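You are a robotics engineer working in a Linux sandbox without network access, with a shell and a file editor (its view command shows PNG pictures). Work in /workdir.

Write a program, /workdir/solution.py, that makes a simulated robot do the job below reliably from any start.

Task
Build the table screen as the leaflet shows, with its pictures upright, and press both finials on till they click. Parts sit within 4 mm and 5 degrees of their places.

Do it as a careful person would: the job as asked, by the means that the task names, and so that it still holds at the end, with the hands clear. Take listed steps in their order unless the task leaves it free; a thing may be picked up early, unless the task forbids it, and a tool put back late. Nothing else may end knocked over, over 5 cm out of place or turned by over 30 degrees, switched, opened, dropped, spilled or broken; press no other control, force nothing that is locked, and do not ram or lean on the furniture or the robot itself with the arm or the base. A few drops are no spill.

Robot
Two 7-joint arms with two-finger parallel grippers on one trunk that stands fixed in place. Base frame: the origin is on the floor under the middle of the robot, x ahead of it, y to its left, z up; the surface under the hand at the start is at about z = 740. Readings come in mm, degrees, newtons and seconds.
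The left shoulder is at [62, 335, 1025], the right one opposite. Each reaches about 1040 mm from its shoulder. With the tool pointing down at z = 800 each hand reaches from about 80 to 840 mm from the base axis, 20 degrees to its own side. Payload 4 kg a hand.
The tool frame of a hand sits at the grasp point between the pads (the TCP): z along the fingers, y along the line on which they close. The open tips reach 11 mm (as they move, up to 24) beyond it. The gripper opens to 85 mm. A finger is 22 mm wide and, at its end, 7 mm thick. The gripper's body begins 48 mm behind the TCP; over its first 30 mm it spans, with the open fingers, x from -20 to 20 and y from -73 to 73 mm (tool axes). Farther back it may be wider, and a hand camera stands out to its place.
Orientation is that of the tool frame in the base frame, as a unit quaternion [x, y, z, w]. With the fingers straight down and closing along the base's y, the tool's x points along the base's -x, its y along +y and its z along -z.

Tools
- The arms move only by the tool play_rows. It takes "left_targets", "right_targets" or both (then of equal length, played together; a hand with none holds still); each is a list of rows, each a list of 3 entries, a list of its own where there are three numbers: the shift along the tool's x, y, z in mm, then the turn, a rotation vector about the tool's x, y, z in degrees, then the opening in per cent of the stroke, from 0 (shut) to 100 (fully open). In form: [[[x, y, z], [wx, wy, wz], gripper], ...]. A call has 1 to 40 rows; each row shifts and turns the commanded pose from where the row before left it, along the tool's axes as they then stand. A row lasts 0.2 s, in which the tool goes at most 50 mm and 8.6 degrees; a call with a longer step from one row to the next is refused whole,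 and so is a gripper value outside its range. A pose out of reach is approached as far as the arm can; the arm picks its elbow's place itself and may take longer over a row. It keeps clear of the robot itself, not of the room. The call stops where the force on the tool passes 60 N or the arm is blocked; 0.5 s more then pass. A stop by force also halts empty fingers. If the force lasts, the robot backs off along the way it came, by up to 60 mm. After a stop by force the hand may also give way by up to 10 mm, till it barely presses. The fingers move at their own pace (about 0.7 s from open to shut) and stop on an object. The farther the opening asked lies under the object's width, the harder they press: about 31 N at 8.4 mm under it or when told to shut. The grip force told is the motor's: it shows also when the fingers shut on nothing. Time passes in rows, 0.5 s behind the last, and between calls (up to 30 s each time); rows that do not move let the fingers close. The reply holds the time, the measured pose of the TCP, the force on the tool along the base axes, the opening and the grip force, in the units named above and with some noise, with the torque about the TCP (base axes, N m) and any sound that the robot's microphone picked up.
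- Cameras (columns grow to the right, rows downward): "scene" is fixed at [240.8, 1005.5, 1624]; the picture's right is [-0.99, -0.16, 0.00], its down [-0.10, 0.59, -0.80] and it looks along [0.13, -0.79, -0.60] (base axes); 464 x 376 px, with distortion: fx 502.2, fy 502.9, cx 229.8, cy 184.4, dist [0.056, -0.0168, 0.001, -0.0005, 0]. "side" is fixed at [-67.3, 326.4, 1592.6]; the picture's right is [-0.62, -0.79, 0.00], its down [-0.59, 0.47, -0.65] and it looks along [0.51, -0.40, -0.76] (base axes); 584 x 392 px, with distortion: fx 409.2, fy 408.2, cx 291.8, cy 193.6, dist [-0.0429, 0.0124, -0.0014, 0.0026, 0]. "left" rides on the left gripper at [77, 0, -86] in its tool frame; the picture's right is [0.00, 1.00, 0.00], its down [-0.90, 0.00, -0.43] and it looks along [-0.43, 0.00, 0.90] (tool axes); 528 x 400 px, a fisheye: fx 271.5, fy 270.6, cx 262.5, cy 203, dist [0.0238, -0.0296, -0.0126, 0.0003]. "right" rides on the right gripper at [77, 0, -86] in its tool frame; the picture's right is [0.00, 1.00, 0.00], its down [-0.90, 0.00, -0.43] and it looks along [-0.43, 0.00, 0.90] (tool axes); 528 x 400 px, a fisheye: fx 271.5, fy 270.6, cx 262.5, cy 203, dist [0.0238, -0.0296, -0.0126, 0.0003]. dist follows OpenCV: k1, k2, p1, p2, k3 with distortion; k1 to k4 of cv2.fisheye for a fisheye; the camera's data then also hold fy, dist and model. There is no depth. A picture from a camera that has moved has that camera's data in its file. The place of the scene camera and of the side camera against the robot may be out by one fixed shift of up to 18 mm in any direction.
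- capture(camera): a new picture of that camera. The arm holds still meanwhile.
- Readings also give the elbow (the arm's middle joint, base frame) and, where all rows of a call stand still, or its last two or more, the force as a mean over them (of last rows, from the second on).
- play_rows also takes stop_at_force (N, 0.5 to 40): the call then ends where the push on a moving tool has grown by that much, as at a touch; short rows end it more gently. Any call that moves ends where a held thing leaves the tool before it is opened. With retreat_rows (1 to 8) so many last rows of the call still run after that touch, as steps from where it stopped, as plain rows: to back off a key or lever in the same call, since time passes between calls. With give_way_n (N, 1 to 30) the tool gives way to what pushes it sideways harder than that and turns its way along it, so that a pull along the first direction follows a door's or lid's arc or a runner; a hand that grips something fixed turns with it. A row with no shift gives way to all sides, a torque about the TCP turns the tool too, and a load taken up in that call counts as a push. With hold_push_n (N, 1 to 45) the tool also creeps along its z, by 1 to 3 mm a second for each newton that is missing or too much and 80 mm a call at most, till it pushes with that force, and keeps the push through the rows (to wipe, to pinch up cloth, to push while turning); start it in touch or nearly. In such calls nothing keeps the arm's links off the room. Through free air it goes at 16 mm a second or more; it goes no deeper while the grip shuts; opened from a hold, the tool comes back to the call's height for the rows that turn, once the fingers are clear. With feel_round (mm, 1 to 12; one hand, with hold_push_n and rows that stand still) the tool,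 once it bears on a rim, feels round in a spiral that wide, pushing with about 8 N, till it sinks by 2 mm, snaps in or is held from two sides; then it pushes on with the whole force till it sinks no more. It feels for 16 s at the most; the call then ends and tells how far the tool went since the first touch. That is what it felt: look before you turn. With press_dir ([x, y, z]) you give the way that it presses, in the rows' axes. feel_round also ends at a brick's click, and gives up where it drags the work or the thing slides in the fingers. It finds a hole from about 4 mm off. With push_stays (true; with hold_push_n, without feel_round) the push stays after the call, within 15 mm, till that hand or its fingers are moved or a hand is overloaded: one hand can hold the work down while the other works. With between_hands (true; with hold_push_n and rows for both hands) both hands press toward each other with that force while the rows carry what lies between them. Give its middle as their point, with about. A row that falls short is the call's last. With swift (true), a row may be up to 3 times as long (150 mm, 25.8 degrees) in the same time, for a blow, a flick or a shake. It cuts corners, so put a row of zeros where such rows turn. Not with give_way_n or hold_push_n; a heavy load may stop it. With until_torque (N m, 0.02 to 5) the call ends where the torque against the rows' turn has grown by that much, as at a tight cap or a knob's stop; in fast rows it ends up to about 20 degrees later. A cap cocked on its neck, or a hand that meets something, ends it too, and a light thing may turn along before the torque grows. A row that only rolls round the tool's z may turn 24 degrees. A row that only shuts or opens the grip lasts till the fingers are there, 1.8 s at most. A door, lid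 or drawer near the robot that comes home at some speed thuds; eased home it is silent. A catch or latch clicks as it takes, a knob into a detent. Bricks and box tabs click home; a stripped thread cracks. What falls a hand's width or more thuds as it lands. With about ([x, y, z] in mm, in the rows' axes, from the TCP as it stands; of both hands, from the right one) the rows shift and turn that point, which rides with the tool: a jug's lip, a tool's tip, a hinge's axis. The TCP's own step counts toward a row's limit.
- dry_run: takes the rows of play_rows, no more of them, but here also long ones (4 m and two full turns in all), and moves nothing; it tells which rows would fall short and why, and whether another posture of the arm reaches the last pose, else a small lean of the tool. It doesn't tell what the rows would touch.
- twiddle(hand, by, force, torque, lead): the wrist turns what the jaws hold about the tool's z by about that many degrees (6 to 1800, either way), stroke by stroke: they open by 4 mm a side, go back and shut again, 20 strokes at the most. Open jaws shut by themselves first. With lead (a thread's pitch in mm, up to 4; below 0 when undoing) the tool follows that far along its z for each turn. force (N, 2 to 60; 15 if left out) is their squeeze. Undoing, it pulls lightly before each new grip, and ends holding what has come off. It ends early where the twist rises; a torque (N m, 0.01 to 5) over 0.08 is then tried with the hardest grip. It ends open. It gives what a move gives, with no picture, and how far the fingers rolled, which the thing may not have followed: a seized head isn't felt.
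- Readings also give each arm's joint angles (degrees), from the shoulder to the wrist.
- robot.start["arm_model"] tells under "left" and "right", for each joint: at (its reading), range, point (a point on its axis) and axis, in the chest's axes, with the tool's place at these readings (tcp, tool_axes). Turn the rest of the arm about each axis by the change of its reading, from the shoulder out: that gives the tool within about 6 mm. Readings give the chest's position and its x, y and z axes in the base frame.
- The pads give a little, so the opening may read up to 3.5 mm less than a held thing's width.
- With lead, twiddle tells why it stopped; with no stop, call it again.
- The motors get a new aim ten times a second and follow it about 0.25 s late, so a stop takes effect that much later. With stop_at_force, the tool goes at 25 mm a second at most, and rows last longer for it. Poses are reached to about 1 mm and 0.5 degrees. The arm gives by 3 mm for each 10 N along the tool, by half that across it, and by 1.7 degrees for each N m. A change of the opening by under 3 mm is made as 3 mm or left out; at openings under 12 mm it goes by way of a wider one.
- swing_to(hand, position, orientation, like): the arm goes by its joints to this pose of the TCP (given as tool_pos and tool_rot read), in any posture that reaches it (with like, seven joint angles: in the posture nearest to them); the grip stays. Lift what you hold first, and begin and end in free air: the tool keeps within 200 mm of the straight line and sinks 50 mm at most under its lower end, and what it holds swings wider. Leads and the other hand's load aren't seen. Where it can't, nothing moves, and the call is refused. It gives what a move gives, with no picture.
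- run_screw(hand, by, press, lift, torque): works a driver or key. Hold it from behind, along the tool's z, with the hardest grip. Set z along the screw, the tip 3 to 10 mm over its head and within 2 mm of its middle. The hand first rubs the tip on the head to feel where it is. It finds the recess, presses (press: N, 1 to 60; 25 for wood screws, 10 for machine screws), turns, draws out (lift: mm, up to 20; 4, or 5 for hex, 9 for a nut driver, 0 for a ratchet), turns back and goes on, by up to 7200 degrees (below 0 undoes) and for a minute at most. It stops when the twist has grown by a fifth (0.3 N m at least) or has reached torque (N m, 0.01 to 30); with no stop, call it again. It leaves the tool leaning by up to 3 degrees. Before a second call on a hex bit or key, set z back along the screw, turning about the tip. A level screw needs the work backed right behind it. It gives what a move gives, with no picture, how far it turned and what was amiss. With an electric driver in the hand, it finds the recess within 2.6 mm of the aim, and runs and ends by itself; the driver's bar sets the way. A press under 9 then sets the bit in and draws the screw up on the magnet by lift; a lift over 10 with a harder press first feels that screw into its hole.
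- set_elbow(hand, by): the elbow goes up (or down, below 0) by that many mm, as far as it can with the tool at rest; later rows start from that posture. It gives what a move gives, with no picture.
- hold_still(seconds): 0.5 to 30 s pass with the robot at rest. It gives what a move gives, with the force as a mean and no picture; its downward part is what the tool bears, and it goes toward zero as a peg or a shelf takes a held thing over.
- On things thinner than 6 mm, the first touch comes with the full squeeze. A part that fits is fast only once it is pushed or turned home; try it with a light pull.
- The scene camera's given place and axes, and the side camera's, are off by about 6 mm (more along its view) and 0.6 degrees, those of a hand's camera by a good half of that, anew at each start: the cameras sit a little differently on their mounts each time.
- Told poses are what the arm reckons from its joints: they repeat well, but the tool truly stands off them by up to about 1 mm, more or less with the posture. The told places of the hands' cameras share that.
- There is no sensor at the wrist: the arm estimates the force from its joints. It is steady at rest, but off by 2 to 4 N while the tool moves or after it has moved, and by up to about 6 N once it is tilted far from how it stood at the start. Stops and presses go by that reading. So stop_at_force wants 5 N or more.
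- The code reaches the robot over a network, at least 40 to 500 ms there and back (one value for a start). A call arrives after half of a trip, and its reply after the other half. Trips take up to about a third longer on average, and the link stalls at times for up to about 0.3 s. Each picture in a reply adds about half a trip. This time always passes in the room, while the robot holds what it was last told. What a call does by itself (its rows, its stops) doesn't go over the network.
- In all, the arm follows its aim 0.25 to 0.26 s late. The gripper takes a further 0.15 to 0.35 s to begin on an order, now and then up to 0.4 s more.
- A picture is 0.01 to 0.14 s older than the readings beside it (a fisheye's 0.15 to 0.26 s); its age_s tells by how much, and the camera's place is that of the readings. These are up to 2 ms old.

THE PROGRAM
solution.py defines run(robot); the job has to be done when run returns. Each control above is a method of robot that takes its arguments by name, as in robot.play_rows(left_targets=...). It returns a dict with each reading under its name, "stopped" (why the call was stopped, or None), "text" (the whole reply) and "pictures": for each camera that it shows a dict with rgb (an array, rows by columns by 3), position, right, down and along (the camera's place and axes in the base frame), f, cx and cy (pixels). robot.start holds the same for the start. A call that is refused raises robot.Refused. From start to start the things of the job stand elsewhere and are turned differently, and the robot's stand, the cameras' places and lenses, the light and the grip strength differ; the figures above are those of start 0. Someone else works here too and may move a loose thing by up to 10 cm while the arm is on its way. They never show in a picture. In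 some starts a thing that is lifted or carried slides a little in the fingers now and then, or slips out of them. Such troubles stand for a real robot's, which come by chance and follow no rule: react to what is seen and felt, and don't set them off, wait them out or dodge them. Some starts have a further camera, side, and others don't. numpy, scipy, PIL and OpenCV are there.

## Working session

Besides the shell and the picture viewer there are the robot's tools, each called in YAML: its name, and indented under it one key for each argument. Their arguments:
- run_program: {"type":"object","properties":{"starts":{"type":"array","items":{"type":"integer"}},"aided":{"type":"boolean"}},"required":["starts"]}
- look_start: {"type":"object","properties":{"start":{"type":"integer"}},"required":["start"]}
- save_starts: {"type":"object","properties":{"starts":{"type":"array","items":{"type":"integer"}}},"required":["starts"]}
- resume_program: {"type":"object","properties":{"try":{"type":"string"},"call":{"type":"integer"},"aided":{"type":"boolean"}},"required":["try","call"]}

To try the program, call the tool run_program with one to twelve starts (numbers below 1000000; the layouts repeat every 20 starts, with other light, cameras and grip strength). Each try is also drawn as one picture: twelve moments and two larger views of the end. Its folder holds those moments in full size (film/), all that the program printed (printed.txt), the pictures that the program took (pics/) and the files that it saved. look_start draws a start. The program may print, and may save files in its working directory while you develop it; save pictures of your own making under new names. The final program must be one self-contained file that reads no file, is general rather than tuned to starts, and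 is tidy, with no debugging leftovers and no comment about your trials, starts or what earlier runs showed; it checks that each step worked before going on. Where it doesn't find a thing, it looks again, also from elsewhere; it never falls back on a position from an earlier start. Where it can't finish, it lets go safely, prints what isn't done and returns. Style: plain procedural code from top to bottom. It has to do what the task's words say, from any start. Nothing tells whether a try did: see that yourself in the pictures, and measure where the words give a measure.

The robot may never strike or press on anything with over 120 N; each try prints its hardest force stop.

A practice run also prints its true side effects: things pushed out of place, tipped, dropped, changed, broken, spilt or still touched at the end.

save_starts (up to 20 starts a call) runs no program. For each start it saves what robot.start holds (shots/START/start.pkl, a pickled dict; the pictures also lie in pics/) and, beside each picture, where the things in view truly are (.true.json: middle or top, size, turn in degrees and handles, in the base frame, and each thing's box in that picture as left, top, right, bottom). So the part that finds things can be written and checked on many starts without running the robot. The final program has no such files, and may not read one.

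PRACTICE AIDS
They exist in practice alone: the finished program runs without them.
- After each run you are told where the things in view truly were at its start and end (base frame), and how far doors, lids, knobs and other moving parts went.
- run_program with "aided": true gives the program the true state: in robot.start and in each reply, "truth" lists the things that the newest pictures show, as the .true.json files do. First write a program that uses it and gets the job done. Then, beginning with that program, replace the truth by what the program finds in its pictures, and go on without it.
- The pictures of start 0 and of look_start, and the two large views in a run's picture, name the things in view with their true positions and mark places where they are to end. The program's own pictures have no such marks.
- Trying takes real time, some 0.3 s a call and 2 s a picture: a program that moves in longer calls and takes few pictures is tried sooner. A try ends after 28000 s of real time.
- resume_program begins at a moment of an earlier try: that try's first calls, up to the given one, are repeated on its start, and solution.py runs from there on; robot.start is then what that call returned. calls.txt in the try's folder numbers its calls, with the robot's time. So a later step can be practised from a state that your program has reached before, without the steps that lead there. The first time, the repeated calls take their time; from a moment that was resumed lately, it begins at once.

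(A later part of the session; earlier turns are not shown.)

```bash
cd /workdir; ls; ls runs | tail -5; wc -l src/*; cat tools/build.sh
```

```text
__pycache__
pics
runs
shots
solution.py
src
start0
tools
v
027_start147
027_start148
027_start149
027_start150
027_start151
  290 src/a_shapes.py
  170 src/b_vision.py
  414 src/c_motion.py
  400 src/d_finding.py
  305 src/e_grasping.py
  434 src/f_building.py
 2013 total
#!/bin/bash
# usage: build.sh [extra.py]  -> solution.py with recorder
cd /workdir; cat src/[a-z]_*.py $1 tools/rec.py > solution.py; python3 -m py_compile solution.py && wc -l solution.py
```

```bash
cd /workdir; cat src/a_shapes.py src/b_vision.py
```

```text
"""Builds the table screen: base, braces, posts, narrow panel, middle rail, plum panel, top rail, finials.

Everything is found by fitting solid models to the hand cameras' pictures. One hand carries a part while
the other watches it from the side. Lengths are in mm, angles in degrees, poses are 4 x 4 matrices.
"""
from functools import lru_cache
from itertools import islice, product

import cv2
import numpy as np
from scipy.ndimage import distance_transform_edt
from scipy.spatial import ConvexHull
from scipy.spatial.transform import Rotation

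TABLE = 740.0
BOARD = 9.0
HANDS = ("left", "right")
OTHER = {"left": "right", "right": "left"}
SIDE = {"left": 1, "right": -1}
UP = np.array([0.0, 0.0, 1.0])


# ---------------------------------------------------------------- poses

def shift(x=0.0, y=0.0, z=0.0):
    pose = np.eye(4)
    pose[:3, 3] = x, y, z
    return pose


def nudge(step):
    """The pose of a shift (first three numbers) and a rotation vector (last three)."""
    pose = shift(*step[:3])
    pose[:3, :3] = cv2.Rodrigues(np.radians(np.asarray(step[3:], float)))[0]
    return pose


def turn(x=0.0, y=0.0, z=0.0):
    return nudge([0, 0, 0, x, y, z])


def inverse(pose):
    return np.linalg.inv(pose)


def carry(pose, points):
    return points @ pose[:3, :3].T + pose[:3, 3]


def frame(origin, along, towards):
    """The pose whose z runs along a direction and whose y points as nearly as it can towards another."""
    pose, z = shift(*origin), unit(np.asarray(along, float))
    x = unit(np.cross(towards, z))
    pose[:3, :3] = np.array([x, np.cross(z, x), z]).T
    return pose


def step_between(first, second):
    """Shift and rotation vector from one pose to another, in the first one's axes."""
    change = inverse(first) @ second
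    return np.r_[change[:3, 3], Rotation.from_matrix(change[:3, :3]).as_rotvec(degrees=True)]


def gap(first, second):
    """Distance and angle between two poses."""
    step = step_between(first, second)
    return np.linalg.norm(step[:3]), np.linalg.norm(step[3:])


def heading(vector):
    return np.degrees(np.arctan2(vector[1], vector[0]))


def unit(vectors):
    return vectors / (np.linalg.norm(vectors, axis=-1, keepdims=True) + 1e-12)


# ---------------------------------------------------------------- shapes

NOTHING, WOOD, PALE, BRASS, DARK, FELT, ENAMEL, PAPER, ROBOT = range(9)


def solid(corners, stuff):
    """A convex solid with its face planes and its edges."""
    corners = np.array(corners, float)
    hull = ConvexHull(corners)
    edges = set()
    for face, neighbours in enumerate(hull.neighbors):
        for across, neighbour in enumerate(neighbours):
            if hull.equations[face, :3] @ hull.equations[neighbour, :3] < 0.999:
                edges.add(tuple(sorted(np.delete(hull.simplices[face], across))))
    planes = np.unique(hull.equations.round(5), axis=0)
    return {"corners": corners, "planes": planes, "edges": sorted(edges), "stuff": stuff}


def box(xs, ys, zs, stuff):
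    return solid([(x, y, z) for x in xs for y in ys for z in zs], stuff)


def about(middle, half):
    return middle - half, middle + half


def slab(outline, half, stuff):
    return solid([(x, y, z) for x, z in outline for y in (-half, half)], stuff)


def lathed(profile, stuff, x=0.0, sides=16):
    angles = np.arange(sides) * 2 * np.pi / sides
    return solid([(x + r * np.cos(a), r * np.sin(a), z) for r, z in profile for a in angles], stuff)


def shape(solids, spacing=4.0, shows=lambda x, y, z: True):
    """A union of solids, with points along their edges, as far as these show well."""
    points, tangents = [], []
    for one in solids:
        for first, second in one["edges"]:
            start, run = one["corners"][first], one["corners"][second] - one["corners"][first]
            count = max(1, round(np.linalg.norm(run) / spacing))
            along = [point for point in start + np.outer(np.arange(0.5, count) / count, run) if shows(*point)]
            points += along
            tangents += [unit(run)] * len(along)
    corners = np.vstack([one["corners"] for one in solids])
    middle = (corners.min(0) + corners.max(0)) / 2
    return {"solids": solids, "points": np.array(points), "tangents": np.array(tangents), "corners": corners,
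            "middle": middle, "half": corners.max(0) - middle, "radius": np.linalg.norm(corners - middle, axis=1).max()}


def mirrored(outline):
    return outline + [(-x, z) for x, z in outline]


def panel(height):
    return shape([box((-76, 76), (-3, 3), (0, height), BRASS),
                  box((-71.7, 71.7), (-3.05, 3.05), (3, height - 0.6), ENAMEL)])


def board(fittings):
    return shape([box((-120, 120), (-120, 120), (0, BOARD - 0.1), PALE),
                  box((-115, 115), (-115, 115), (1, BOARD), FELT)] + fittings, 10.0)


SIDES = (-1, 1)
SHAPES = {
    "base": shape(
        [box((-65, 65), (-15, 15), (8, 32.8), WOOD)]
        + [box(about(80 * s, 16), (-62, 62), (0, 33), WOOD) for s in SIDES]
        + [box(about(80 * s, 6.3), (-6.3, 6.3), (32, 33.05), DARK) for s in SIDES]
        + [box(about(80 * s, 3.25), about(28.5 * t, 8.3), (32, 33.05), DARK) for s in SIDES for t in SIDES]),
    "brace": shape([
        slab([(-18, 0), (26, 0), (27, 8), (25.5, 13), (12, 20.5), (-18, 20.5)], 5, WOOD),
        slab([(-18, 20), (12.3, 20), (12, 33), (9.5, 37.5), (-2, 44), (-18, 44)], 5, WOOD),
        slab([(-18, 43), (-2, 43), (-2, 57), (-5, 61), (-15, 63), (-18, 60.5)], 5, WOOD),
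        box((-8, 8), (-3, 3), (-13.7, 1), PALE)], 3.0),
    "post": shape([
        box((-10, 3), (-10, 10), (0, 160), WOOD), box((2, 10), (-10, -3.5), (0, 160), WOOD),
        box((2, 10), (3.5, 10), (0, 160), WOOD), box((-6, 6), (-6, 6), (-19.7, 0), PALE),
        lathed([(3, 159), (3, 181.5), (2.2, 182.5)], BRASS, -3, 12)]),
    "narrow panel": panel(40),
    "middle rail": shape([box((-68, 68), (-8, 8), (0.2, 13.8), WOOD), box((-76, 76), (-2.8, 2.8), (0.3, 13.7), PALE)]),
    "plum panel": panel(104),
    "top rail": shape(
        [box((-103, 103), (-11, 11), (0, 12), WOOD), slab(mirrored([(49, 11), (45, 21)]), 5, WOOD),
         slab(mirrored([(29.5, 20.5), (19, 30)]), 5, WOOD), slab(mirrored([(10, 29.5), (1, 36)]), 5, WOOD)]
        + [lathed([(4.2, -0.05), (4.2, 12.05)], DARK, 83 * s, 12) for s in SIDES]),
    "finial": shape([lathed([(9, 0), (9, 12)], BRASS), lathed([(3.5, -0.05), (3.5, 1)], DARK),
                     lathed([(6.3, 12), (8.9, 16.5), (9.1, 19), (7.6, 22), (0.8, 29)], BRASS)], 2.0),
    "post board": board([box((-41, -5), (-108, 108), (5, 25), PALE), box((53, 86), (-70, 70), (5, 30), PALE)]),
    "panel board": board([box(about(x, 13.5), about(50 * s, 8), (5, 23), PALE) for x in (25, 95) for s in SIDES]),
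    "leaflet": shape([slab([(-96.5, 0), (36, 265), (38, 264), (-94.5, 0)], 210, PAPER),
                      slab([(-90, 0), (20, 215), (96.5, 0)], 130, NOTHING)], 12.0),
    "table": shape([box((200, 1150), (-800, 900), (-30, 0), PALE)], 2000.0),
    "wall": shape([box((-300, 1150), (-30, 0), (0, 900), NOTHING)], 2000.0),
    "upper arm": shape([lathed([(60, 0), (80, 330), (80, 440), (45, 480)], ROBOT, sides=8)], 40.0),
    "forearm": shape([lathed([(60, 0), (52, 330)], ROBOT, sides=8)], 25.0),
    "mast": shape([box((-70, 0), (-35, 35), (0, 900), ROBOT)], 40.0),
    "unseen things": shape([box((250, 900), (-700, 700), (0, 240), NOTHING)], 2000.0),
}

# Where the parts belong on the base, in the order of the leaflet, and where they wait on the boards.
SEATS = ([("brace", shift(80 * s, 28.5 * t, 33) @ turn(z=90 * t)) for s in SIDES for t in SIDES]
         + [("post", shift(80 * s, 0, 33) @ turn(z=90 + 90 * s)) for s in SIDES]
         + [("narrow panel", shift(z=33)), ("middle rail", shift(z=73)), ("plum panel", shift(z=87)),
            ("top rail", shift(z=193))] + [("finial", shift(83 * s, 0, 205)) for s in SIDES])
RACKS = {"post board": [("brace", shift(-23.3, y, 25)) for y in (93, 31, -31, -93)]
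         + [("post", shift(69.5, y, 30) @ turn(z=180)) for y in (50, -50)],
         "panel board": [("narrow panel", shift(25, 0, 9) @ turn(z=90)), ("plum panel", shift(95, 0, 9) @ turn(z=90))]}

# How each kind of thing may lie about, and the turns that leave it looking the same.
RESTS = {"brace": [turn(x=90), turn(x=-90), turn(y=-90)],
         "post": [turn(y=90) @ turn(z=a) for a in (0, 90, 180, 270)],
         "narrow panel": [turn(), turn(x=90)], "plum panel": [turn(), turn(x=90)],
         "middle rail": [turn(), turn(x=90)], "top rail": [turn(), turn(x=97)], "finial": [turn(y=89), turn()]}
HALF_TURNS = [turn(), turn(z=180)]
ALIKE = {"base": HALF_TURNS, "narrow panel": HALF_TURNS, "plum panel": HALF_TURNS, "top rail": HALF_TURNS,
         "middle rail": HALF_TURNS + [shift(z=14) @ turn(x=180), shift(z=14) @ turn(y=180)],
         "finial": [turn(z=a) for a in range(0, 360, 15)]}
# Turns about its middle after which a part looks nearly the same.
NEARLY_ALIKE = {"post": [turn(z=a) @ turn(x=b) for a in (0, 90, 180, 270) for b in (0, 180)],
                "narrow panel": [turn(), turn(y=180)], "plum panel": [turn(), turn(y=180)],
                "finial": [turn(), turn(x=180)]}
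# What tells these apart is the post's groove and the plum panel's waves: spots on the mark, steps from there to
# plain spots, and the weights with which brightness, redness and yellowness rise over such a step.
MARKS = {"post": ([(10, 0, z) for z in range(10, 151, 7)], [(0, 6.8, 0), (0, -6.8, 0)], (1, 0.6, 0.5)),
         "plum panel": ([(x, 0, 10) for x in range(-63, 64, 7)], [(0, 0, 84)], (0, 0, 1))}


def tip_reach(width):
    """How far the fingertips stand beyond the TCP at this opening."""
    return np.sqrt(57.15 ** 2 - (width / 2 - 5) ** 2) - 32.6


@lru_cache(maxsize=None)
def hand_shape(width):
    """The gripper at this opening, with its camera and the wrist, in the tool frame. The pads come first."""
    half, tip = width / 2, tip_reach(width)
    pads = [box((-11, 11), (s * half, s * (half + 6.5)), (tip - 37.5, tip), ROBOT) for s in SIDES]
    backs = [box((-8, 8), (s * (half + 6), s * (half + 13.5)), (tip - 42, tip - 6), ROBOT) for s in SIDES]
    links = [solid([(x * t, y * s, z) for t in SIDES for x, y, z in
                    [(14, half + 0.5, tip - 39), (14, half + 14, tip - 38), (15, half + 32, tip - 46),
                     (19, half + 33, tip - 58), (15, 67, tip - 88), (15, 62, -97), (20, 6, -83)]], ROBOT)
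             for s in SIDES]
    body = [box((-20, 20), (-36, 36), (-103, -54), ROBOT), box((-55, -30), (-12, 12), (-123, -83), ROBOT),
            lathed([(38, -101), (38, -200), (48, -290), (48, -355)], ROBOT, sides=12),
            box((30, 80), (-47, 47), (-176, -138), ROBOT)]
    camera = slab([(89, -83), (99, -107), (76, -118), (36, -127), (36, -116), (65, -94)], 14, ROBOT)
    return shape(pads + backs + links + body + [camera], 6.0)


@lru_cache(maxsize=None)
def fingertip_shape(width):
    """The pads, with those edges alone that the hand's camera sees against the room."""
    half, tip = width / 2, tip_reach(width)
    rounded = mirrored([(11, tip - 37), (11, tip - 5), (10.3, tip - 2.5), (8.5, tip - 0.7), (6, tip)])
    return shape([solid([(x, s * y, z) for y in (half, half + 6.5) for x, z in rounded], ROBOT) for s in SIDES], 1.5,
                 lambda x, y, z: z > tip - 10 or (x < -10 and abs(y) < half + 1))


def thing(kind, pose):
    return {"kind": kind, "shape": SHAPES[kind], "pose": pose}


def middle_of(item):
    return carry(item["pose"], item["shape"]["middle"])


def among(item, items):
    return any(item is one for one in items)


def likest(item, pose):
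    """Of the poses in which the item would look as it does, the one nearest to the given pose."""
    return min((item["pose"] @ same for same in ALIKE.get(item["kind"], [turn()])), key=lambda one: gap(one, pose)[1])


def distance_to(item, points, limit=60.0):
    """The least distance of some points from an item, up to a limit; below zero inside, too small if anything."""
    form = item["shape"]
    local = (np.atleast_2d(points) - item["pose"][:3, 3]) @ item["pose"][:3, :3]
    outside = np.max([abs(local[:, i] - form["middle"][i]) - form["half"][i] for i in range(3)], axis=0)
    near = np.flatnonzero(outside < limit)
    for one in form["solids"] if len(near) else []:
        heights = (one["planes"][:, :3] @ local[near].T + one["planes"][:, 3:]).max(0)
        limit = min(limit, np.maximum(heights, outside[near]).min())
    return limit


def distance_between(first, second, limit=60.0):
    for one, other in ((first, second), (second, first)):
        limit = distance_to(one, carry(other["pose"], other["shape"]["points"]), limit)
    return limit


def cast(origin, rays, items):
    """For each ray: the distance to the first item hit, its stuff there and its number in the list."""
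    distance = np.full(len(rays), 1e9)
    stuff, owner = np.full(len(rays), NOTHING), np.full(len(rays), -1)
    for number, item in enumerate(items):
        start, ways = carry(inverse(item["pose"]), origin), rays @ item["pose"][:3, :3]
        towards = item["shape"]["middle"] - start
        near = np.flatnonzero(towards @ towards - (ways @ towards) ** 2 < item["shape"]["radius"] ** 2)
        for one in item["shape"]["solids"] if len(near) else []:
            slope = one["planes"][:, :3] @ ways[near].T + 1e-12
            crossing = -(one["planes"][:, :3] @ start + one["planes"][:, 3])[:, None] / slope
            enter = np.where(slope < 0, crossing, -1e9).max(0)
            leave = np.where(slope > 0, crossing, 1e9).min(0)
            hit = (enter < leave) & (enter > 25) & (enter < distance[near])
            distance[near[hit]], stuff[near[hit]], owner[near[hit]] = enter[hit], one["stuff"], number
    return distance, stuff, owner


# ---------------------------------------------------------------- pictures

# Usual brightness, redness and yellowness of each stuff, in units of how much these vary.
LOOKS = np.array([[0, 0, 0], [-2.2, 4.5, 0], [0, 0, 0], [-0.8, -2.0, 4.0], [-5.5, 1.0, -1.5], [-1.7, 0, -1.8],
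                  [-2.2, -3.5, -2.5], [0.3, 0, -1.8], [-4.5, 0, -2.0]])


def make_view(picture, hand, tool, width):
    axes = Rotation.from_matrix(np.array([picture["right"], picture["down"], picture["along"]]).T)
    told = shift(*picture["position"])
    told[:3, :3] = axes.as_matrix()
    rgb = np.asarray(picture["rgb"], np.float32)
    red, green, blue = np.log(cv2.GaussianBlur(rgb, (0, 0), 0.8) + 10).transpose(2, 0, 1)
    looks = np.dstack([(red + green + blue) / 3 / 0.4, (red - green - 0.6 * (green - blue)) / 0.1,
                       (green - blue) / 0.13])
    return {"hand": hand, "told": told, "pose": told, "rgb": rgb, "light": 255 * (rgb / 255) ** 2.2, "looks": looks, "width": width,
            "gripper": {"kind": "hand", "shape": hand_shape(round(width)), "pose": tool},
            "focus": np.array([picture["f"], picture["fy"]]), "centre": np.array([picture["cx"], picture["cy"]]),
            "lens": np.array(picture["dist"])}


def to_pixels(view, points):
    """Pixels of points given in the camera's own axes."""
    across = np.hypot(points[..., 0], points[..., 1]) + 1e-9
    angle = np.minimum(np.arctan2(across, points[..., 2]), 1.25)
    bent = angle * np.polyval(np.r_[view["lens"][::-1], 1.0], angle ** 2)
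    return points[..., :2] * (bent / across)[..., None] * view["focus"] + view["centre"]


def to_rays(view, pixels):
    angles = np.linspace(0, 1.25, 50)
    flat = (pixels - view["centre"]) / view["focus"]
    bent = angles * np.polyval(np.r_[view["lens"][::-1], 1.0], angles ** 2)
    angle = np.interp(np.linalg.norm(flat, axis=1), bent, angles)
    return np.c_[unit(flat) * np.sin(angle)[:, None], np.cos(angle)] @ view["pose"][:3, :3].T


def project(view, points):
    return to_pixels(view, carry(inverse(view["pose"]), points))


def in_picture(view, pixels):
    size = np.array(view["rgb"].shape[1::-1])
    return ((pixels > 4) & (pixels < size - 5)).all(-1) & (
        np.linalg.norm((pixels - view["centre"]) / view["focus"], axis=-1) < 0.93)


def sample(image, pixels):
    pixels = pixels.astype(np.float32)
    return cv2.remap(image, pixels[..., 0], pixels[..., 1], cv2.INTER_CUBIC, borderMode=cv2.BORDER_REPLICATE)


def outline(view, item, others):
    """The item's edge points that should show in this view, and the change of looks across each."""
    form, eye = item["shape"], view["pose"][:3, 3]
    points = carry(item["pose"], form["points"])
    rays, far = unit(points - eye), np.linalg.norm(points - eye, axis=1)
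    sideways = np.cross(rays, form["tangents"] @ item["pose"][:3, :3].T)
    chosen = np.flatnonzero((np.linalg.norm(sideways, axis=1) > 0.25) & in_picture(view, project(view, points)))
    rays, far, sideways = rays[chosen], far[chosen], unit(sideways[chosen])
    items = [item] + [one for one in others + [view["gripper"]] if one is not item and "view" not in item]
    offsets = np.array([-2.0, -0.25, 0.25, 2.0])[:, None, None] / view["focus"][0]
    distance, stuff, owner = (a.reshape(4, -1) for a in cast(eye, unit(rays + offsets * sideways).reshape(-1, 3), items))
    good = ((owner[1:3] == 0) & (abs(distance[1:3] - far) < 4)).any(0) & (distance[1:3] > far - 4).all(0)
    blurred = (stuff == ROBOT) & (owner != 0) & ((distance < far + 2) | (stuff != BRASS).all(0))
    good &= (stuff[0] == stuff[1]) & (stuff[2] == stuff[3]) & ~blurred.any(0)
    change = LOOKS[stuff[2]] - LOOKS[stuff[1]]
    good &= np.linalg.norm(change, axis=1) > 1
    chosen = chosen[good]
    return {"points": form["points"][chosen], "sideways": sideways[good] @ item["pose"][:3, :3],
            "change": unit(change[good])}


def find_edges(view, edges, seen_as, reach):
    """Looks across each edge point for the expected change. Gives pixels, normals and which were found."""
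    points = carry(seen_as, edges["points"])
    pixels = to_pixels(view, points)
    normals = unit(to_pixels(view, points + 0.2 * edges["sideways"] @ seen_as[:3, :3].T) - pixels)
    tangents = normals[:, ::-1] * [1, -1]
    steps = np.arange(-reach - 4, reach + 4.01, 0.5)
    lines = pixels[:, None] + steps[None, :, None] * normals[:, None]
    looks, rgb = (sum(sample(image, lines + side * tangents[:, None]) for side in (-1, 0, 1)) / 3
                  for image in (view["looks"], view["light"]))
    level = np.einsum("nsc,nc->ns", looks, edges["change"])
    rise = level[:, 10:-6] - level[:, 6:-10]
    best = (np.minimum(rise, 2.5 + 0.15 * rise) * (1 - 0.35 * (steps[8:-8] / (reach + 1)) ** 2)).argmax(1)
    rows = np.arange(len(best))
    found = rise[rows, best] > 0.55
    best = best + 8
    contrast = unit(rgb[rows, best + 4] - rgb[rows, best - 4])
    level = np.einsum("nsc,nc->ns", rgb, contrast)
    window = best[:, None] + np.arange(-4, 5)
    slope = level[rows[:, None], window + 2] - level[rows[:, None], window - 2]
    peak = slope[:, 1:-1].argmax(1) + 1
    before, top, after = (slope[rows, peak + k] for k in (-1, 0, 1))
    fraction = np.clip(0.5 * (after - before) / np.maximum(2 * top - before - after, 1e-3), -0.5, 0.5)
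    offset = steps[best] + 0.5 * (peak - 4 + fraction)
    return pixels + offset[:, None] * normals, normals, found, offset


def adjust(pairs, seen_as, spread, reaches, start=None):
    """Finds the numbers for which the edges of all (view, outline) pairs meet those in the pictures.

    seen_as(numbers) gives each pair's pose in its camera; spread tells how far each number may be from zero.
    Also gives, for each pair, how many edge points are met and how many there are."""
    numbers = np.zeros(len(spread)) if start is None else start.copy()
    used = [i for i, (_, edges) in enumerate(pairs) if len(edges["points"])]
    for reach in reaches:
        poses = np.array(seen_as(numbers))
        slopes = np.array([np.array(seen_as(numbers + 1e-3 * e)) - poses for e in np.eye(len(spread))]) / 1e-3
        matrix, errors = [np.zeros((0, len(spread)))], [np.zeros(0)]
        for i in used:
            view, edges = pairs[i]
            _, normals, found, offset = find_edges(view, edges, poses[i], reach)
            points = carry(poses[i], edges["points"])
            pixels = to_pixels(view, points)
            pull = np.stack([((to_pixels(view, points + 0.01 * e) - pixels) * normals).sum(1) / 0.01
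                             for e in np.eye(3)], axis=1)
            lever = pull[:, :, None] * np.c_[edges["points"], np.ones(len(points))][:, None, :]
            matrix.append((lever.reshape(-1, 12) @ slopes[:, i, :3].reshape(-1, 12).T)[found])
            errors.append(offset[found])
        matrix, errors = np.vstack(matrix), np.concatenate(errors)
        change = np.zeros(len(spread))
        for scale in np.maximum(reach * np.array([0.8, 0.5, 0.3, 0.25]), 0.5):
            weights = 1 / (1 + ((errors - matrix @ change) / scale) ** 2) / max(1.0, scale) ** 2
            change = np.linalg.solve((matrix.T * weights) @ matrix + np.diag(1 / spread ** 2),
                                     (matrix.T * weights) @ errors - numbers / spread ** 2)
        numbers = numbers + change
    poses, tally = seen_as(numbers), np.zeros((len(pairs), 2))
    for i in used:
        _, _, found, offset = find_edges(*pairs[i], poses[i], 2)
        tally[i] = (found * np.clip(2 - abs(offset) / 0.7, 0, 1)).sum(), len(found)
    return numbers, tally


def fit(views, items, others, freedoms, rounds=((9, 6, 4), (3, 2, 2))):
    """Moves items and cameras till the items' edges meet the pictures; gives the share met for each item.

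    A freedom is (members, pivot, spread): the members move together about the pivot's axes, or each about
    its own if there is none. An item with a view of its own is looked for in that view alone."""
    members = views + items
    first = [member["pose"] for member in members]
    moves = [[k for k, freedom in enumerate(freedoms) if among(member, freedom[0])] for member in members]
    pivots = [None if pivot is None else (pivot, inverse(pivot)) for _, pivot, _ in freedoms]
    spread = np.maximum(np.concatenate([freedom[2] for freedom in freedoms]), 1e-3)
    links = [(v, len(views) + i) for v, view in enumerate(views) for i, item in enumerate(items)
             if item.get("view", view) is view]

    def poses_for(numbers):
        steps, poses = [nudge(step) for step in numbers.reshape(-1, 6)], []
        for pose, chosen in zip(first, moves):
            for k in chosen:
                pose = pose @ steps[k] if pivots[k] is None else pivots[k][0] @ steps[k] @ pivots[k][1] @ pose
            poses.append(pose)
        return np.array(poses)

    def seen_as(numbers):
        poses = poses_for(numbers)
        return inverse(poses[[v for v, _ in links]]) @ poses[[i for _, i in links]]

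    numbers, present = None, [item for item in items if "view" not in item]
    present += [other for other in others if not among(other, items)]
    for reaches in rounds:
        pairs = [(members[v], outline(members[v], members[i], present)) for v, i in links]
        numbers, tally = adjust(pairs, seen_as, spread, reaches, numbers)
        for member, pose in zip(members, poses_for(numbers)):
            member["pose"] = pose
    owners = np.array([i for _, i in links]) - len(views)
    return [tally[owners == i, 0].sum() / (tally[owners == i, 1].sum() + 8) for i in range(len(items))]
```

```bash
cd /workdir; cat src/c_motion.py
```

```text
# ---------------------------------------------------------------- the arms

DOWN = turn(y=180)
PARKING = (430, 480, 1100), (400, 350, 1100), (300, 380, 1050), (330, 620, 1100), (520, 330, 1180), (500, 200, 1180)
arms = {}
scene = []
sounds = []


class Trouble(Exception):
    """A step did not work out; it may be tried again."""


def tool_at(x, y, z, yaw=0.0, lean=0.0):
    """A tool that points down, turned by yaw, then leant towards its camera's side."""
    return shift(x, y, z) @ turn(z=yaw) @ turn(y=lean) @ DOWN


def wrist_at(tool):
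    return tool[:3, 3] - 310 * tool[:3, 2]


def set_up_arms(start):
    chest = shift(*start["chest position"])
    chest[:3, :3] = np.array(start["chest axes"]).T
    for hand in HANDS:
        model = start["arm_model"][hand]
        tool = shift(*model["tcp"])
        tool[:3, :3] = np.array(model["tool_axes"]).T
        arms[hand] = {"zero": np.array(model["at"]), "range": np.array(model["range"]), "tool": chest @ tool,
                      "points": carry(chest, np.array(model["point"])),
                      "axes": unit(np.array(model["axis"]) @ chest[:3, :3].T),
                      "opening": 85.0, "lag": 0.0, "held": None, "grip": None,
                      "lens": np.eye(4), "bias": np.zeros(3), "offset": None}
    take_readings(start)
    for hand, arm in arms.items():
        arm["aim"] = arm["pose"]
        view = make_view(start["pictures"][hand], hand, arm["pose"], arm["width"])
        arm["fingers"] = inverse(view["told"]) @ arm["pose"]


def take_readings(reply):
    for hand, arm in arms.items():
        arm["pose"] = shift(*reply[hand + "_tool_pos"])
        arm["pose"][:3, :3] = Rotation.from_quat(reply[hand + "_tool_rot"]).as_matrix()
        arm["joints"] = np.array(reply[hand + "_joint angles"])
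        arm["width"] = float(np.clip(reply[hand + "_gripper_width"], 0, 86))
        arm["force"] = np.array(reply[hand + "_ft_force"])


def where(hand):
    """The pose of the hand as its camera sees the world."""
    return shift(*-arms[hand]["bias"]) @ arms[hand]["pose"]


def aimed(hand):
    return shift(*-arms[hand]["bias"]) @ arms[hand]["aim"]


def forward(hand, joints):
    """The tool's pose at these joint angles, and a point on and the direction of each joint's axis."""
    arm = arms[hand]
    rotation, offset, points, axes = np.eye(3), np.zeros(3), [], []
    for point, axis, angle in zip(arm["points"], arm["axes"], np.radians(joints - arm["zero"])):
        points.append(rotation @ point + offset)
        axes.append(rotation @ axis)
        rotation = rotation @ cv2.Rodrigues(axis * angle)[0]
        offset = points[-1] - rotation @ point
    tool = shift(*offset)
    tool[:3, :3] = rotation
    return tool @ arm["tool"], np.array(points), np.array(axes)


def solve(hand, pose, joints):
    """Joint angles for a pose near the given ones, with the third joint as it is; None if there are none."""
    joints, free = np.array(joints, float), [0, 1, 3, 4, 5, 6]
    for _ in range(25):
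        tool, points, axes = forward(hand, joints)
        spin = Rotation.from_matrix(pose[:3, :3] @ tool[:3, :3].T).as_rotvec()
        error = np.r_[wrist_at(pose) - wrist_at(tool), 100 * spin]
        if np.linalg.norm(error) < 0.5:
            return (joints + 180) % 360 - 180
        slopes = np.c_[np.cross(axes, wrist_at(tool) - points), 100 * axes][free].T
        change = np.degrees(np.linalg.solve(slopes.T @ slopes + 20 * np.eye(6), slopes.T @ error))
        joints[free] += change * min(1.0, 40 / abs(change).max())
    return None


def limbs(hand, joints):
    _, points, axes = forward(hand, joints)
    return [thing("upper arm", frame(points[1], points[3] - points[1], axes[3])),
            thing("forearm", frame(points[3], points[5] - points[3], axes[3]))]


def slack(hand, joints):
    """The least angle between a joint and one of its stops."""
    low, high = arms[hand]["range"].T
    return min(*(joints - low), *(high - joints))


def comfortable(hand, joints, others, margin=7.0):
    """Clear of the joints' stops, of singular postures and of others, with the elbow high."""
    if joints is None or min(slack(hand, joints), joints[3] - 10, abs(joints[5])) < margin:
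        return False
    upper, fore = limbs(hand, joints)
    rise = upper["pose"][:3, 2]
    return rise[2] > 0.15 and rise[0] > -0.15 and min(clearance(upper, others), clearance(fore, others)) > 8 + margin


def postures(hand, poses, others):
    """Comfortable joint angles for the first of some poses from which the rest can be reached as well."""
    arm = arms[hand]
    wrist = wrist_at(poses[0]) - arm["points"][1]
    if not 245 < np.linalg.norm(wrist) < 725 or any(
            np.linalg.norm((wrist_at(pose) - arms[OTHER[hand]]["points"][1])[:2]) < 270 for pose in poses):
        return
    for swivel in (0, -25, 25, -50, 50, -75, 75):
        seed = np.array([heading(wrist) * arm["axes"][0, 2], 30, swivel, 90, 0, 60, 0])
        joints = solve(hand, poses[0], seed)
        if joints is None:
            continue
        flipped = (joints + [0, 0, 0, 0, 180, -2 * joints[5], 180] + 180) % 360 - 180
        for choice in sorted((joints, flipped), key=lambda angles: abs(angles[4])):
            if abs(choice[4]) < 135 and comfortable(hand, choice, others) and all(
                    comfortable(hand, later, others) and abs(later - choice).max() < 70
                    for later in (solve(hand, pose, choice) for pose in poses[1:])):
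                yield choice


def strain(hand, poses, others):
    """How awkward it is for the arm to go through these poses; infinite if it cannot."""
    joints = next(postures(hand, poses, others), None)
    if joints is None:
        return np.inf
    crossing = max(0, -SIDE[hand] * wrist_at(poses[0])[1] - 100)
    return abs(joints[2]) / 25 + max(0, abs(joints[4]) - 80) / 8 + max(0, 20 - slack(hand, joints)) / 6 + crossing / 60


def reachable(hand, poses, others):
    return strain(hand, poses, others) < np.inf


def hand_at(pose, width):
    return {"kind": "hand", "shape": hand_shape(round(width)), "pose": pose}


def things_about(*without):
    return [item for item in scene if not among(item, without)]


def arm_parts(hand):
    return limbs(hand, arms[hand]["joints"]) + [hand_at(where(hand), arms[hand]["width"])]


def obstacles(hand):
    """What this hand may run into: the things about, and the other arm with its load."""
    return things_about(arms[hand]["held"]) + arm_parts(OTHER[hand])


def clearance(item, others):
    """The least distance between an item and others; the other hand and the leaflet count as nearer."""
    least, middle = 45.0, middle_of(item)
    for other in others:
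        if np.linalg.norm(middle_of(other) - middle) < other["shape"]["radius"] + item["shape"]["radius"] + least:
            caution = 10 if other["kind"] in ("hand", "leaflet") else 0
            least = distance_between(other, item, least + caution) - caution
    return least


def clearance_along(hand, poses, others):
    """The least distance of the hand, with its load, from others at any of these poses."""
    arm, least = arms[hand], 60.0
    for pose in poses:
        least = min(least, clearance(hand_at(pose, arm["width"]), others))
        if arm["held"]:
            least = min(least, clearance(dict(arm["held"], pose=pose @ arm["grip"]), others))
        if least < -5:
            break
    return least


def line(first, second, count):
    """Poses from after the first one up to the second."""
    step = step_between(first, second)
    return [first @ nudge(step * (i + 1) / count) for i in range(count)]


def after_move(hand, reply, give=0.0):
    """Takes in a reply. A hand may lag behind its aim by what it gives under load; beyond that it has fallen short."""
    arm = arms[hand]
    take_readings(reply)
    sounds.extend(line for line in reply["text"].splitlines() if line.startswith("heard"))
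    distance, angle = gap(arm["aim"], arm["pose"])
    if reply["stopped"] or distance > arm["lag"] + give + 4 or angle > 3:
        arm["aim"], distance = arm["pose"], 0.0
    arm["lag"] = distance
    item = arm["held"]
    if item:
        item["pose"] = where(hand) @ arm["grip"]
        if arm["width"] < 1.5:
            arm["held"], scene[:] = None, things_about(item)
            raise Trouble(f"the {item['kind']} slipped out of the {hand} hand")


def clicked():
    return any("snap" in sound or "click" in sound for sound in sounds[-1:])


def move(robot, hand, goal, pace=30.0, **options):
    """Goes straight to a pose, by at most pace mm a row. Gives the last reply.

    The robot keeps one decimal of each row, so every row makes up for what the ones before have lost."""
    arm, start = arms[hand], arms[hand]["aim"]
    goal = shift(*arm["bias"]) @ goal
    distance, angle = gap(start, goal)
    poses = line(start, goal, int(max(distance / pace, angle / 6)) + 1)
    for first in range(0, len(poses), 40):
        rows = []
        for pose in poses[first:first + 40]:
            step = step_between(arm["aim"], pose).round(1)
            arm["aim"] = arm["aim"] @ nudge(step)
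            rows.append([step[:3].tolist(), step[3:].tolist(), min(100.0, arm["opening"] / 0.85)])
        reply = robot.play_rows(**{hand + "_targets": rows}, **options)
        after_move(hand, reply, options.get("stop_at_force", 0))
        if reply["stopped"]:
            if "row's line" in reply["stopped"]:
                arm["aim"] = min(line(start, goal, 200), key=lambda pose: gap(pose, arm["pose"])[0])
            break
    return reply


def go(robot, hand, goal, pace=30.0, **options):
    """A straight move that has to arrive."""
    if max(gap(aimed(hand), goal)) < 0.05:
        return
    reply = move(robot, hand, goal, pace, **options)
    if not reply["stopped"] and 3 < gap(where(hand), goal)[0] < 30:
        arms[hand]["aim"] = arms[hand]["pose"]
        reply = move(robot, hand, goal, 3, **options)
    if gap(where(hand), goal)[0] > 5:
        raise Trouble(f"the {hand} hand did not arrive: {reply['stopped'] or 'out of reach'}")


def set_opening(robot, hand, opening):
    arms[hand]["opening"] = opening
    row = [[0, 0, 0], [0, 0, 0], min(100.0, opening / 0.85)]
    after_move(hand, robot.play_rows(**{hand + "_targets": [row]}))


def joint_path(first, second):
    return np.linspace(first, second, int(abs(second - first).max() / 5) + 3)


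def strays(hand, first, second):
    """Whether the tool would leave the straight line too far on a swing between these joint angles."""
    points = np.array([forward(hand, joints)[0][:3, 3] for joints in joint_path(first, second)])
    straight = np.linspace(points[0], points[-1], 20)
    aside = np.linalg.norm(points[:, None] - straight, axis=2).min(1).max()
    return aside > 150 or points[:, 2].min() < straight[:, 2].min() - 30


def swing(robot, hand, first, second, goal):
    """Goes by the joints; in halves if the tool would stray or the robot refuses so wide a swing."""
    arm, target = arms[hand], shift(*arms[hand]["bias"]) @ goal
    try:
        reply = not strays(hand, first, second) and robot.swing_to(
            hand=hand, position=target[:3, 3].tolist(), like=second.tolist(),
            orientation=Rotation.from_matrix(target[:3, :3]).as_quat().tolist())
    except robot.Refused:
        if abs(second - first).max() < 40:
            raise
        reply = None
    if not reply:
        halfway = (first + second) / 2
        swing(robot, hand, first, halfway, forward(hand, halfway)[0])
        swing(robot, hand, halfway, second, goal)
        return
    arm["aim"] = target
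    after_move(hand, reply)
    if gap(arm["pose"], target)[0] > 8:
        raise Trouble(f"the {hand} arm's swing ended early: {reply['stopped']}")


def swing_is_clear(hand, first, second, others):
    steps = joint_path(first, second)[1:-1]
    steps = steps[np.argsort(np.arange(len(steps)) % 5, kind="stable")]
    sags = (0, -15) if arms[hand]["held"] else (0,)
    return all(clearance_along(hand, [shift(z=sag) @ forward(hand, joints)[0] for sag in sags], others) > 18
               and all(clearance(limb, others) > 8 for limb in limbs(hand, joints)) for joints in steps)


def slide(hand, joints, first, second, others, margin):
    """The joint angles after a straight move between two poses, or None if the way is not free."""
    poses = line(first, second, int(gap(first, second)[0] / 25) + 1)
    for pose in poses:
        before, joints = joints, solve(hand, pose, joints)
        if joints is None or abs(joints - before).max() > 40 or slack(hand, joints) < 2:
            return None
    return joints if clearance_along(hand, poses, others) >= margin else None


def climb(hand, pose, joints, heights, others, margin):
    """The pose and the joint angles at each height; they stay as they are where the way up ends."""
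    free = True
    for height in heights:
        higher = shift(z=height - pose[2, 3]) @ pose
        if free and height > pose[2, 3]:
            angles = slide(hand, joints, pose, higher, others, margin)
            free = angles is not None
            pose, joints = (higher, angles) if free else (pose, joints)
        yield pose, joints


def ways_to(hand, goal, then):
    """Clear ways to a pose, one for each final posture that suits the poses to follow: back along the
    fingers if need be, up no higher than needed, a swing, down."""
    arm, others = arms[hand], obstacles(hand)
    rooms = np.array([clearance_along(hand, [pose], others) - 2 for pose in (aimed(hand), goal)])
    wanted = [goal] if arms[OTHER[hand]]["held"] else [goal, *then]
    if rooms[1] < 0 or clearance_along(hand, wanted, arm_parts(OTHER[hand])) < 15:
        return
    ends = sorted(postures(hand, [goal, *then], others),
                  key=lambda joints: abs(joints - arm["joints"]).sum() + 1.5 * abs(joints[2]) + abs(joints[4]))[:4]
    for margin, back, end in product((15, 4), (0, 60, 120), ends):
        start, margins = aimed(hand) @ shift(z=-back), np.minimum(margin, rooms)
        joints = slide(hand, arm["joints"], aimed(hand), start, others, margins[0]) if back else arm["joints"]
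        heights = np.arange(min(start[2, 3], goal[2, 3]), 1250, 35) if joints is not None else []
        for (top, first), (above, second) in zip(climb(hand, start, joints, heights, others, margins[0]),
                                                 climb(hand, goal, end, heights, others, margins[1])):
            if comfortable(hand, second, others, 3) and swing_is_clear(hand, first, second, others):
                yield start, top, first, second, above
                break


def is_close_by(hand, goal, then):
    """Whether a short straight move leads to a pose, in a posture that suits the poses to follow."""
    distance, angle = gap(aimed(hand), goal)
    others = obstacles(hand)
    joints = slide(hand, arms[hand]["joints"], aimed(hand), goal, others, 12) if distance < 80 and angle < 30 else None
    return joints is not None and all(comfortable(hand, solve(hand, pose, joints), others) for pose in (goal, *then))


def travel(robot, hand, goal, then=()):
    """Goes to a pose if there is a clear way. Tells whether it went."""
    if is_close_by(hand, goal, then):
        go(robot, hand, goal, 15)
        return True
    for refusals in range(3):
        way = next(islice(ways_to(hand, goal, then), refusals, None), None)
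        if way is None:
            break
        start, top, first, second, above = way
        go(robot, hand, start)
        go(robot, hand, top)
        try:
            swing(robot, hand, first, second, above)
        except robot.Refused:
            continue
        go(robot, hand, goal)
        return True
    return False


def park(robot, hand, wanted=()):
    """Takes the hand up to its own side, away from the poses that the other one wants.
    Where no whole way can be planned, it first rises a little and leaves the joints to the robot."""
    for _ in range(3):
        for (x, y, z), yaw in product(PARKING, (100, 180, 0)):
            pose = tool_at(x, SIDE[hand] * y, z, SIDE[hand] * yaw)
            if clearance_along(hand, [pose], [hand_at(one, 85) for one in wanted]) > 40 and (
                    max(gap(aimed(hand), pose)) < 3 or travel(robot, hand, pose)):
                return
        rise, others = line(aimed(hand), shift(z=50) @ aimed(hand), 5), obstacles(hand)
        if clearance_along(hand, rise, others) < min(10, clearance_along(hand, [aimed(hand)], others) - 2):
            break
        move(robot, hand, rise[-1], 8, stop_at_force=10)
    raise Trouble(f"the {hand} hand has no clear way out")


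def reach(robot, hand, goal, then=()):
    """Travels to a pose; if need be the other hand makes way, and this one goes by way of its own side."""
    crowded, alone = (strain(hand, [goal, *then], others)
                      for others in (obstacles(hand), things_about(arms[hand]["held"])))
    if crowded < alone + 2 and travel(robot, hand, goal, then):
        return
    park(robot, OTHER[hand], [goal, *then])
    if travel(robot, hand, goal, then):
        return
    park(robot, hand)
    if not travel(robot, hand, goal, then):
        raise Trouble(f"the {hand} hand has no clear way")


def look(robot, *hands):
    """A view from each of these hands, once the arms are at rest."""
    reply = robot.hold_still(seconds=0.5)
    for hand in HANDS:
        after_move(hand, reply)
    views = []
    for hand in hands:
        arm = arms[hand]
        view = make_view(robot.capture(camera=hand)["pictures"][hand], hand, arm["pose"], arm["width"])
        view["reading"] = arm["pose"]
        views.append(corrected(view))
        arm["bias"] = arm["pose"][:3, 3] - view["gripper"]["pose"][:3, 3]
    return views


def corrected(view):
    view["pose"] = view["told"] @ arms[view["hand"]]["lens"]
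    view["gripper"]["pose"] = view["pose"] @ arms[view["hand"]]["fingers"]
    return view
```

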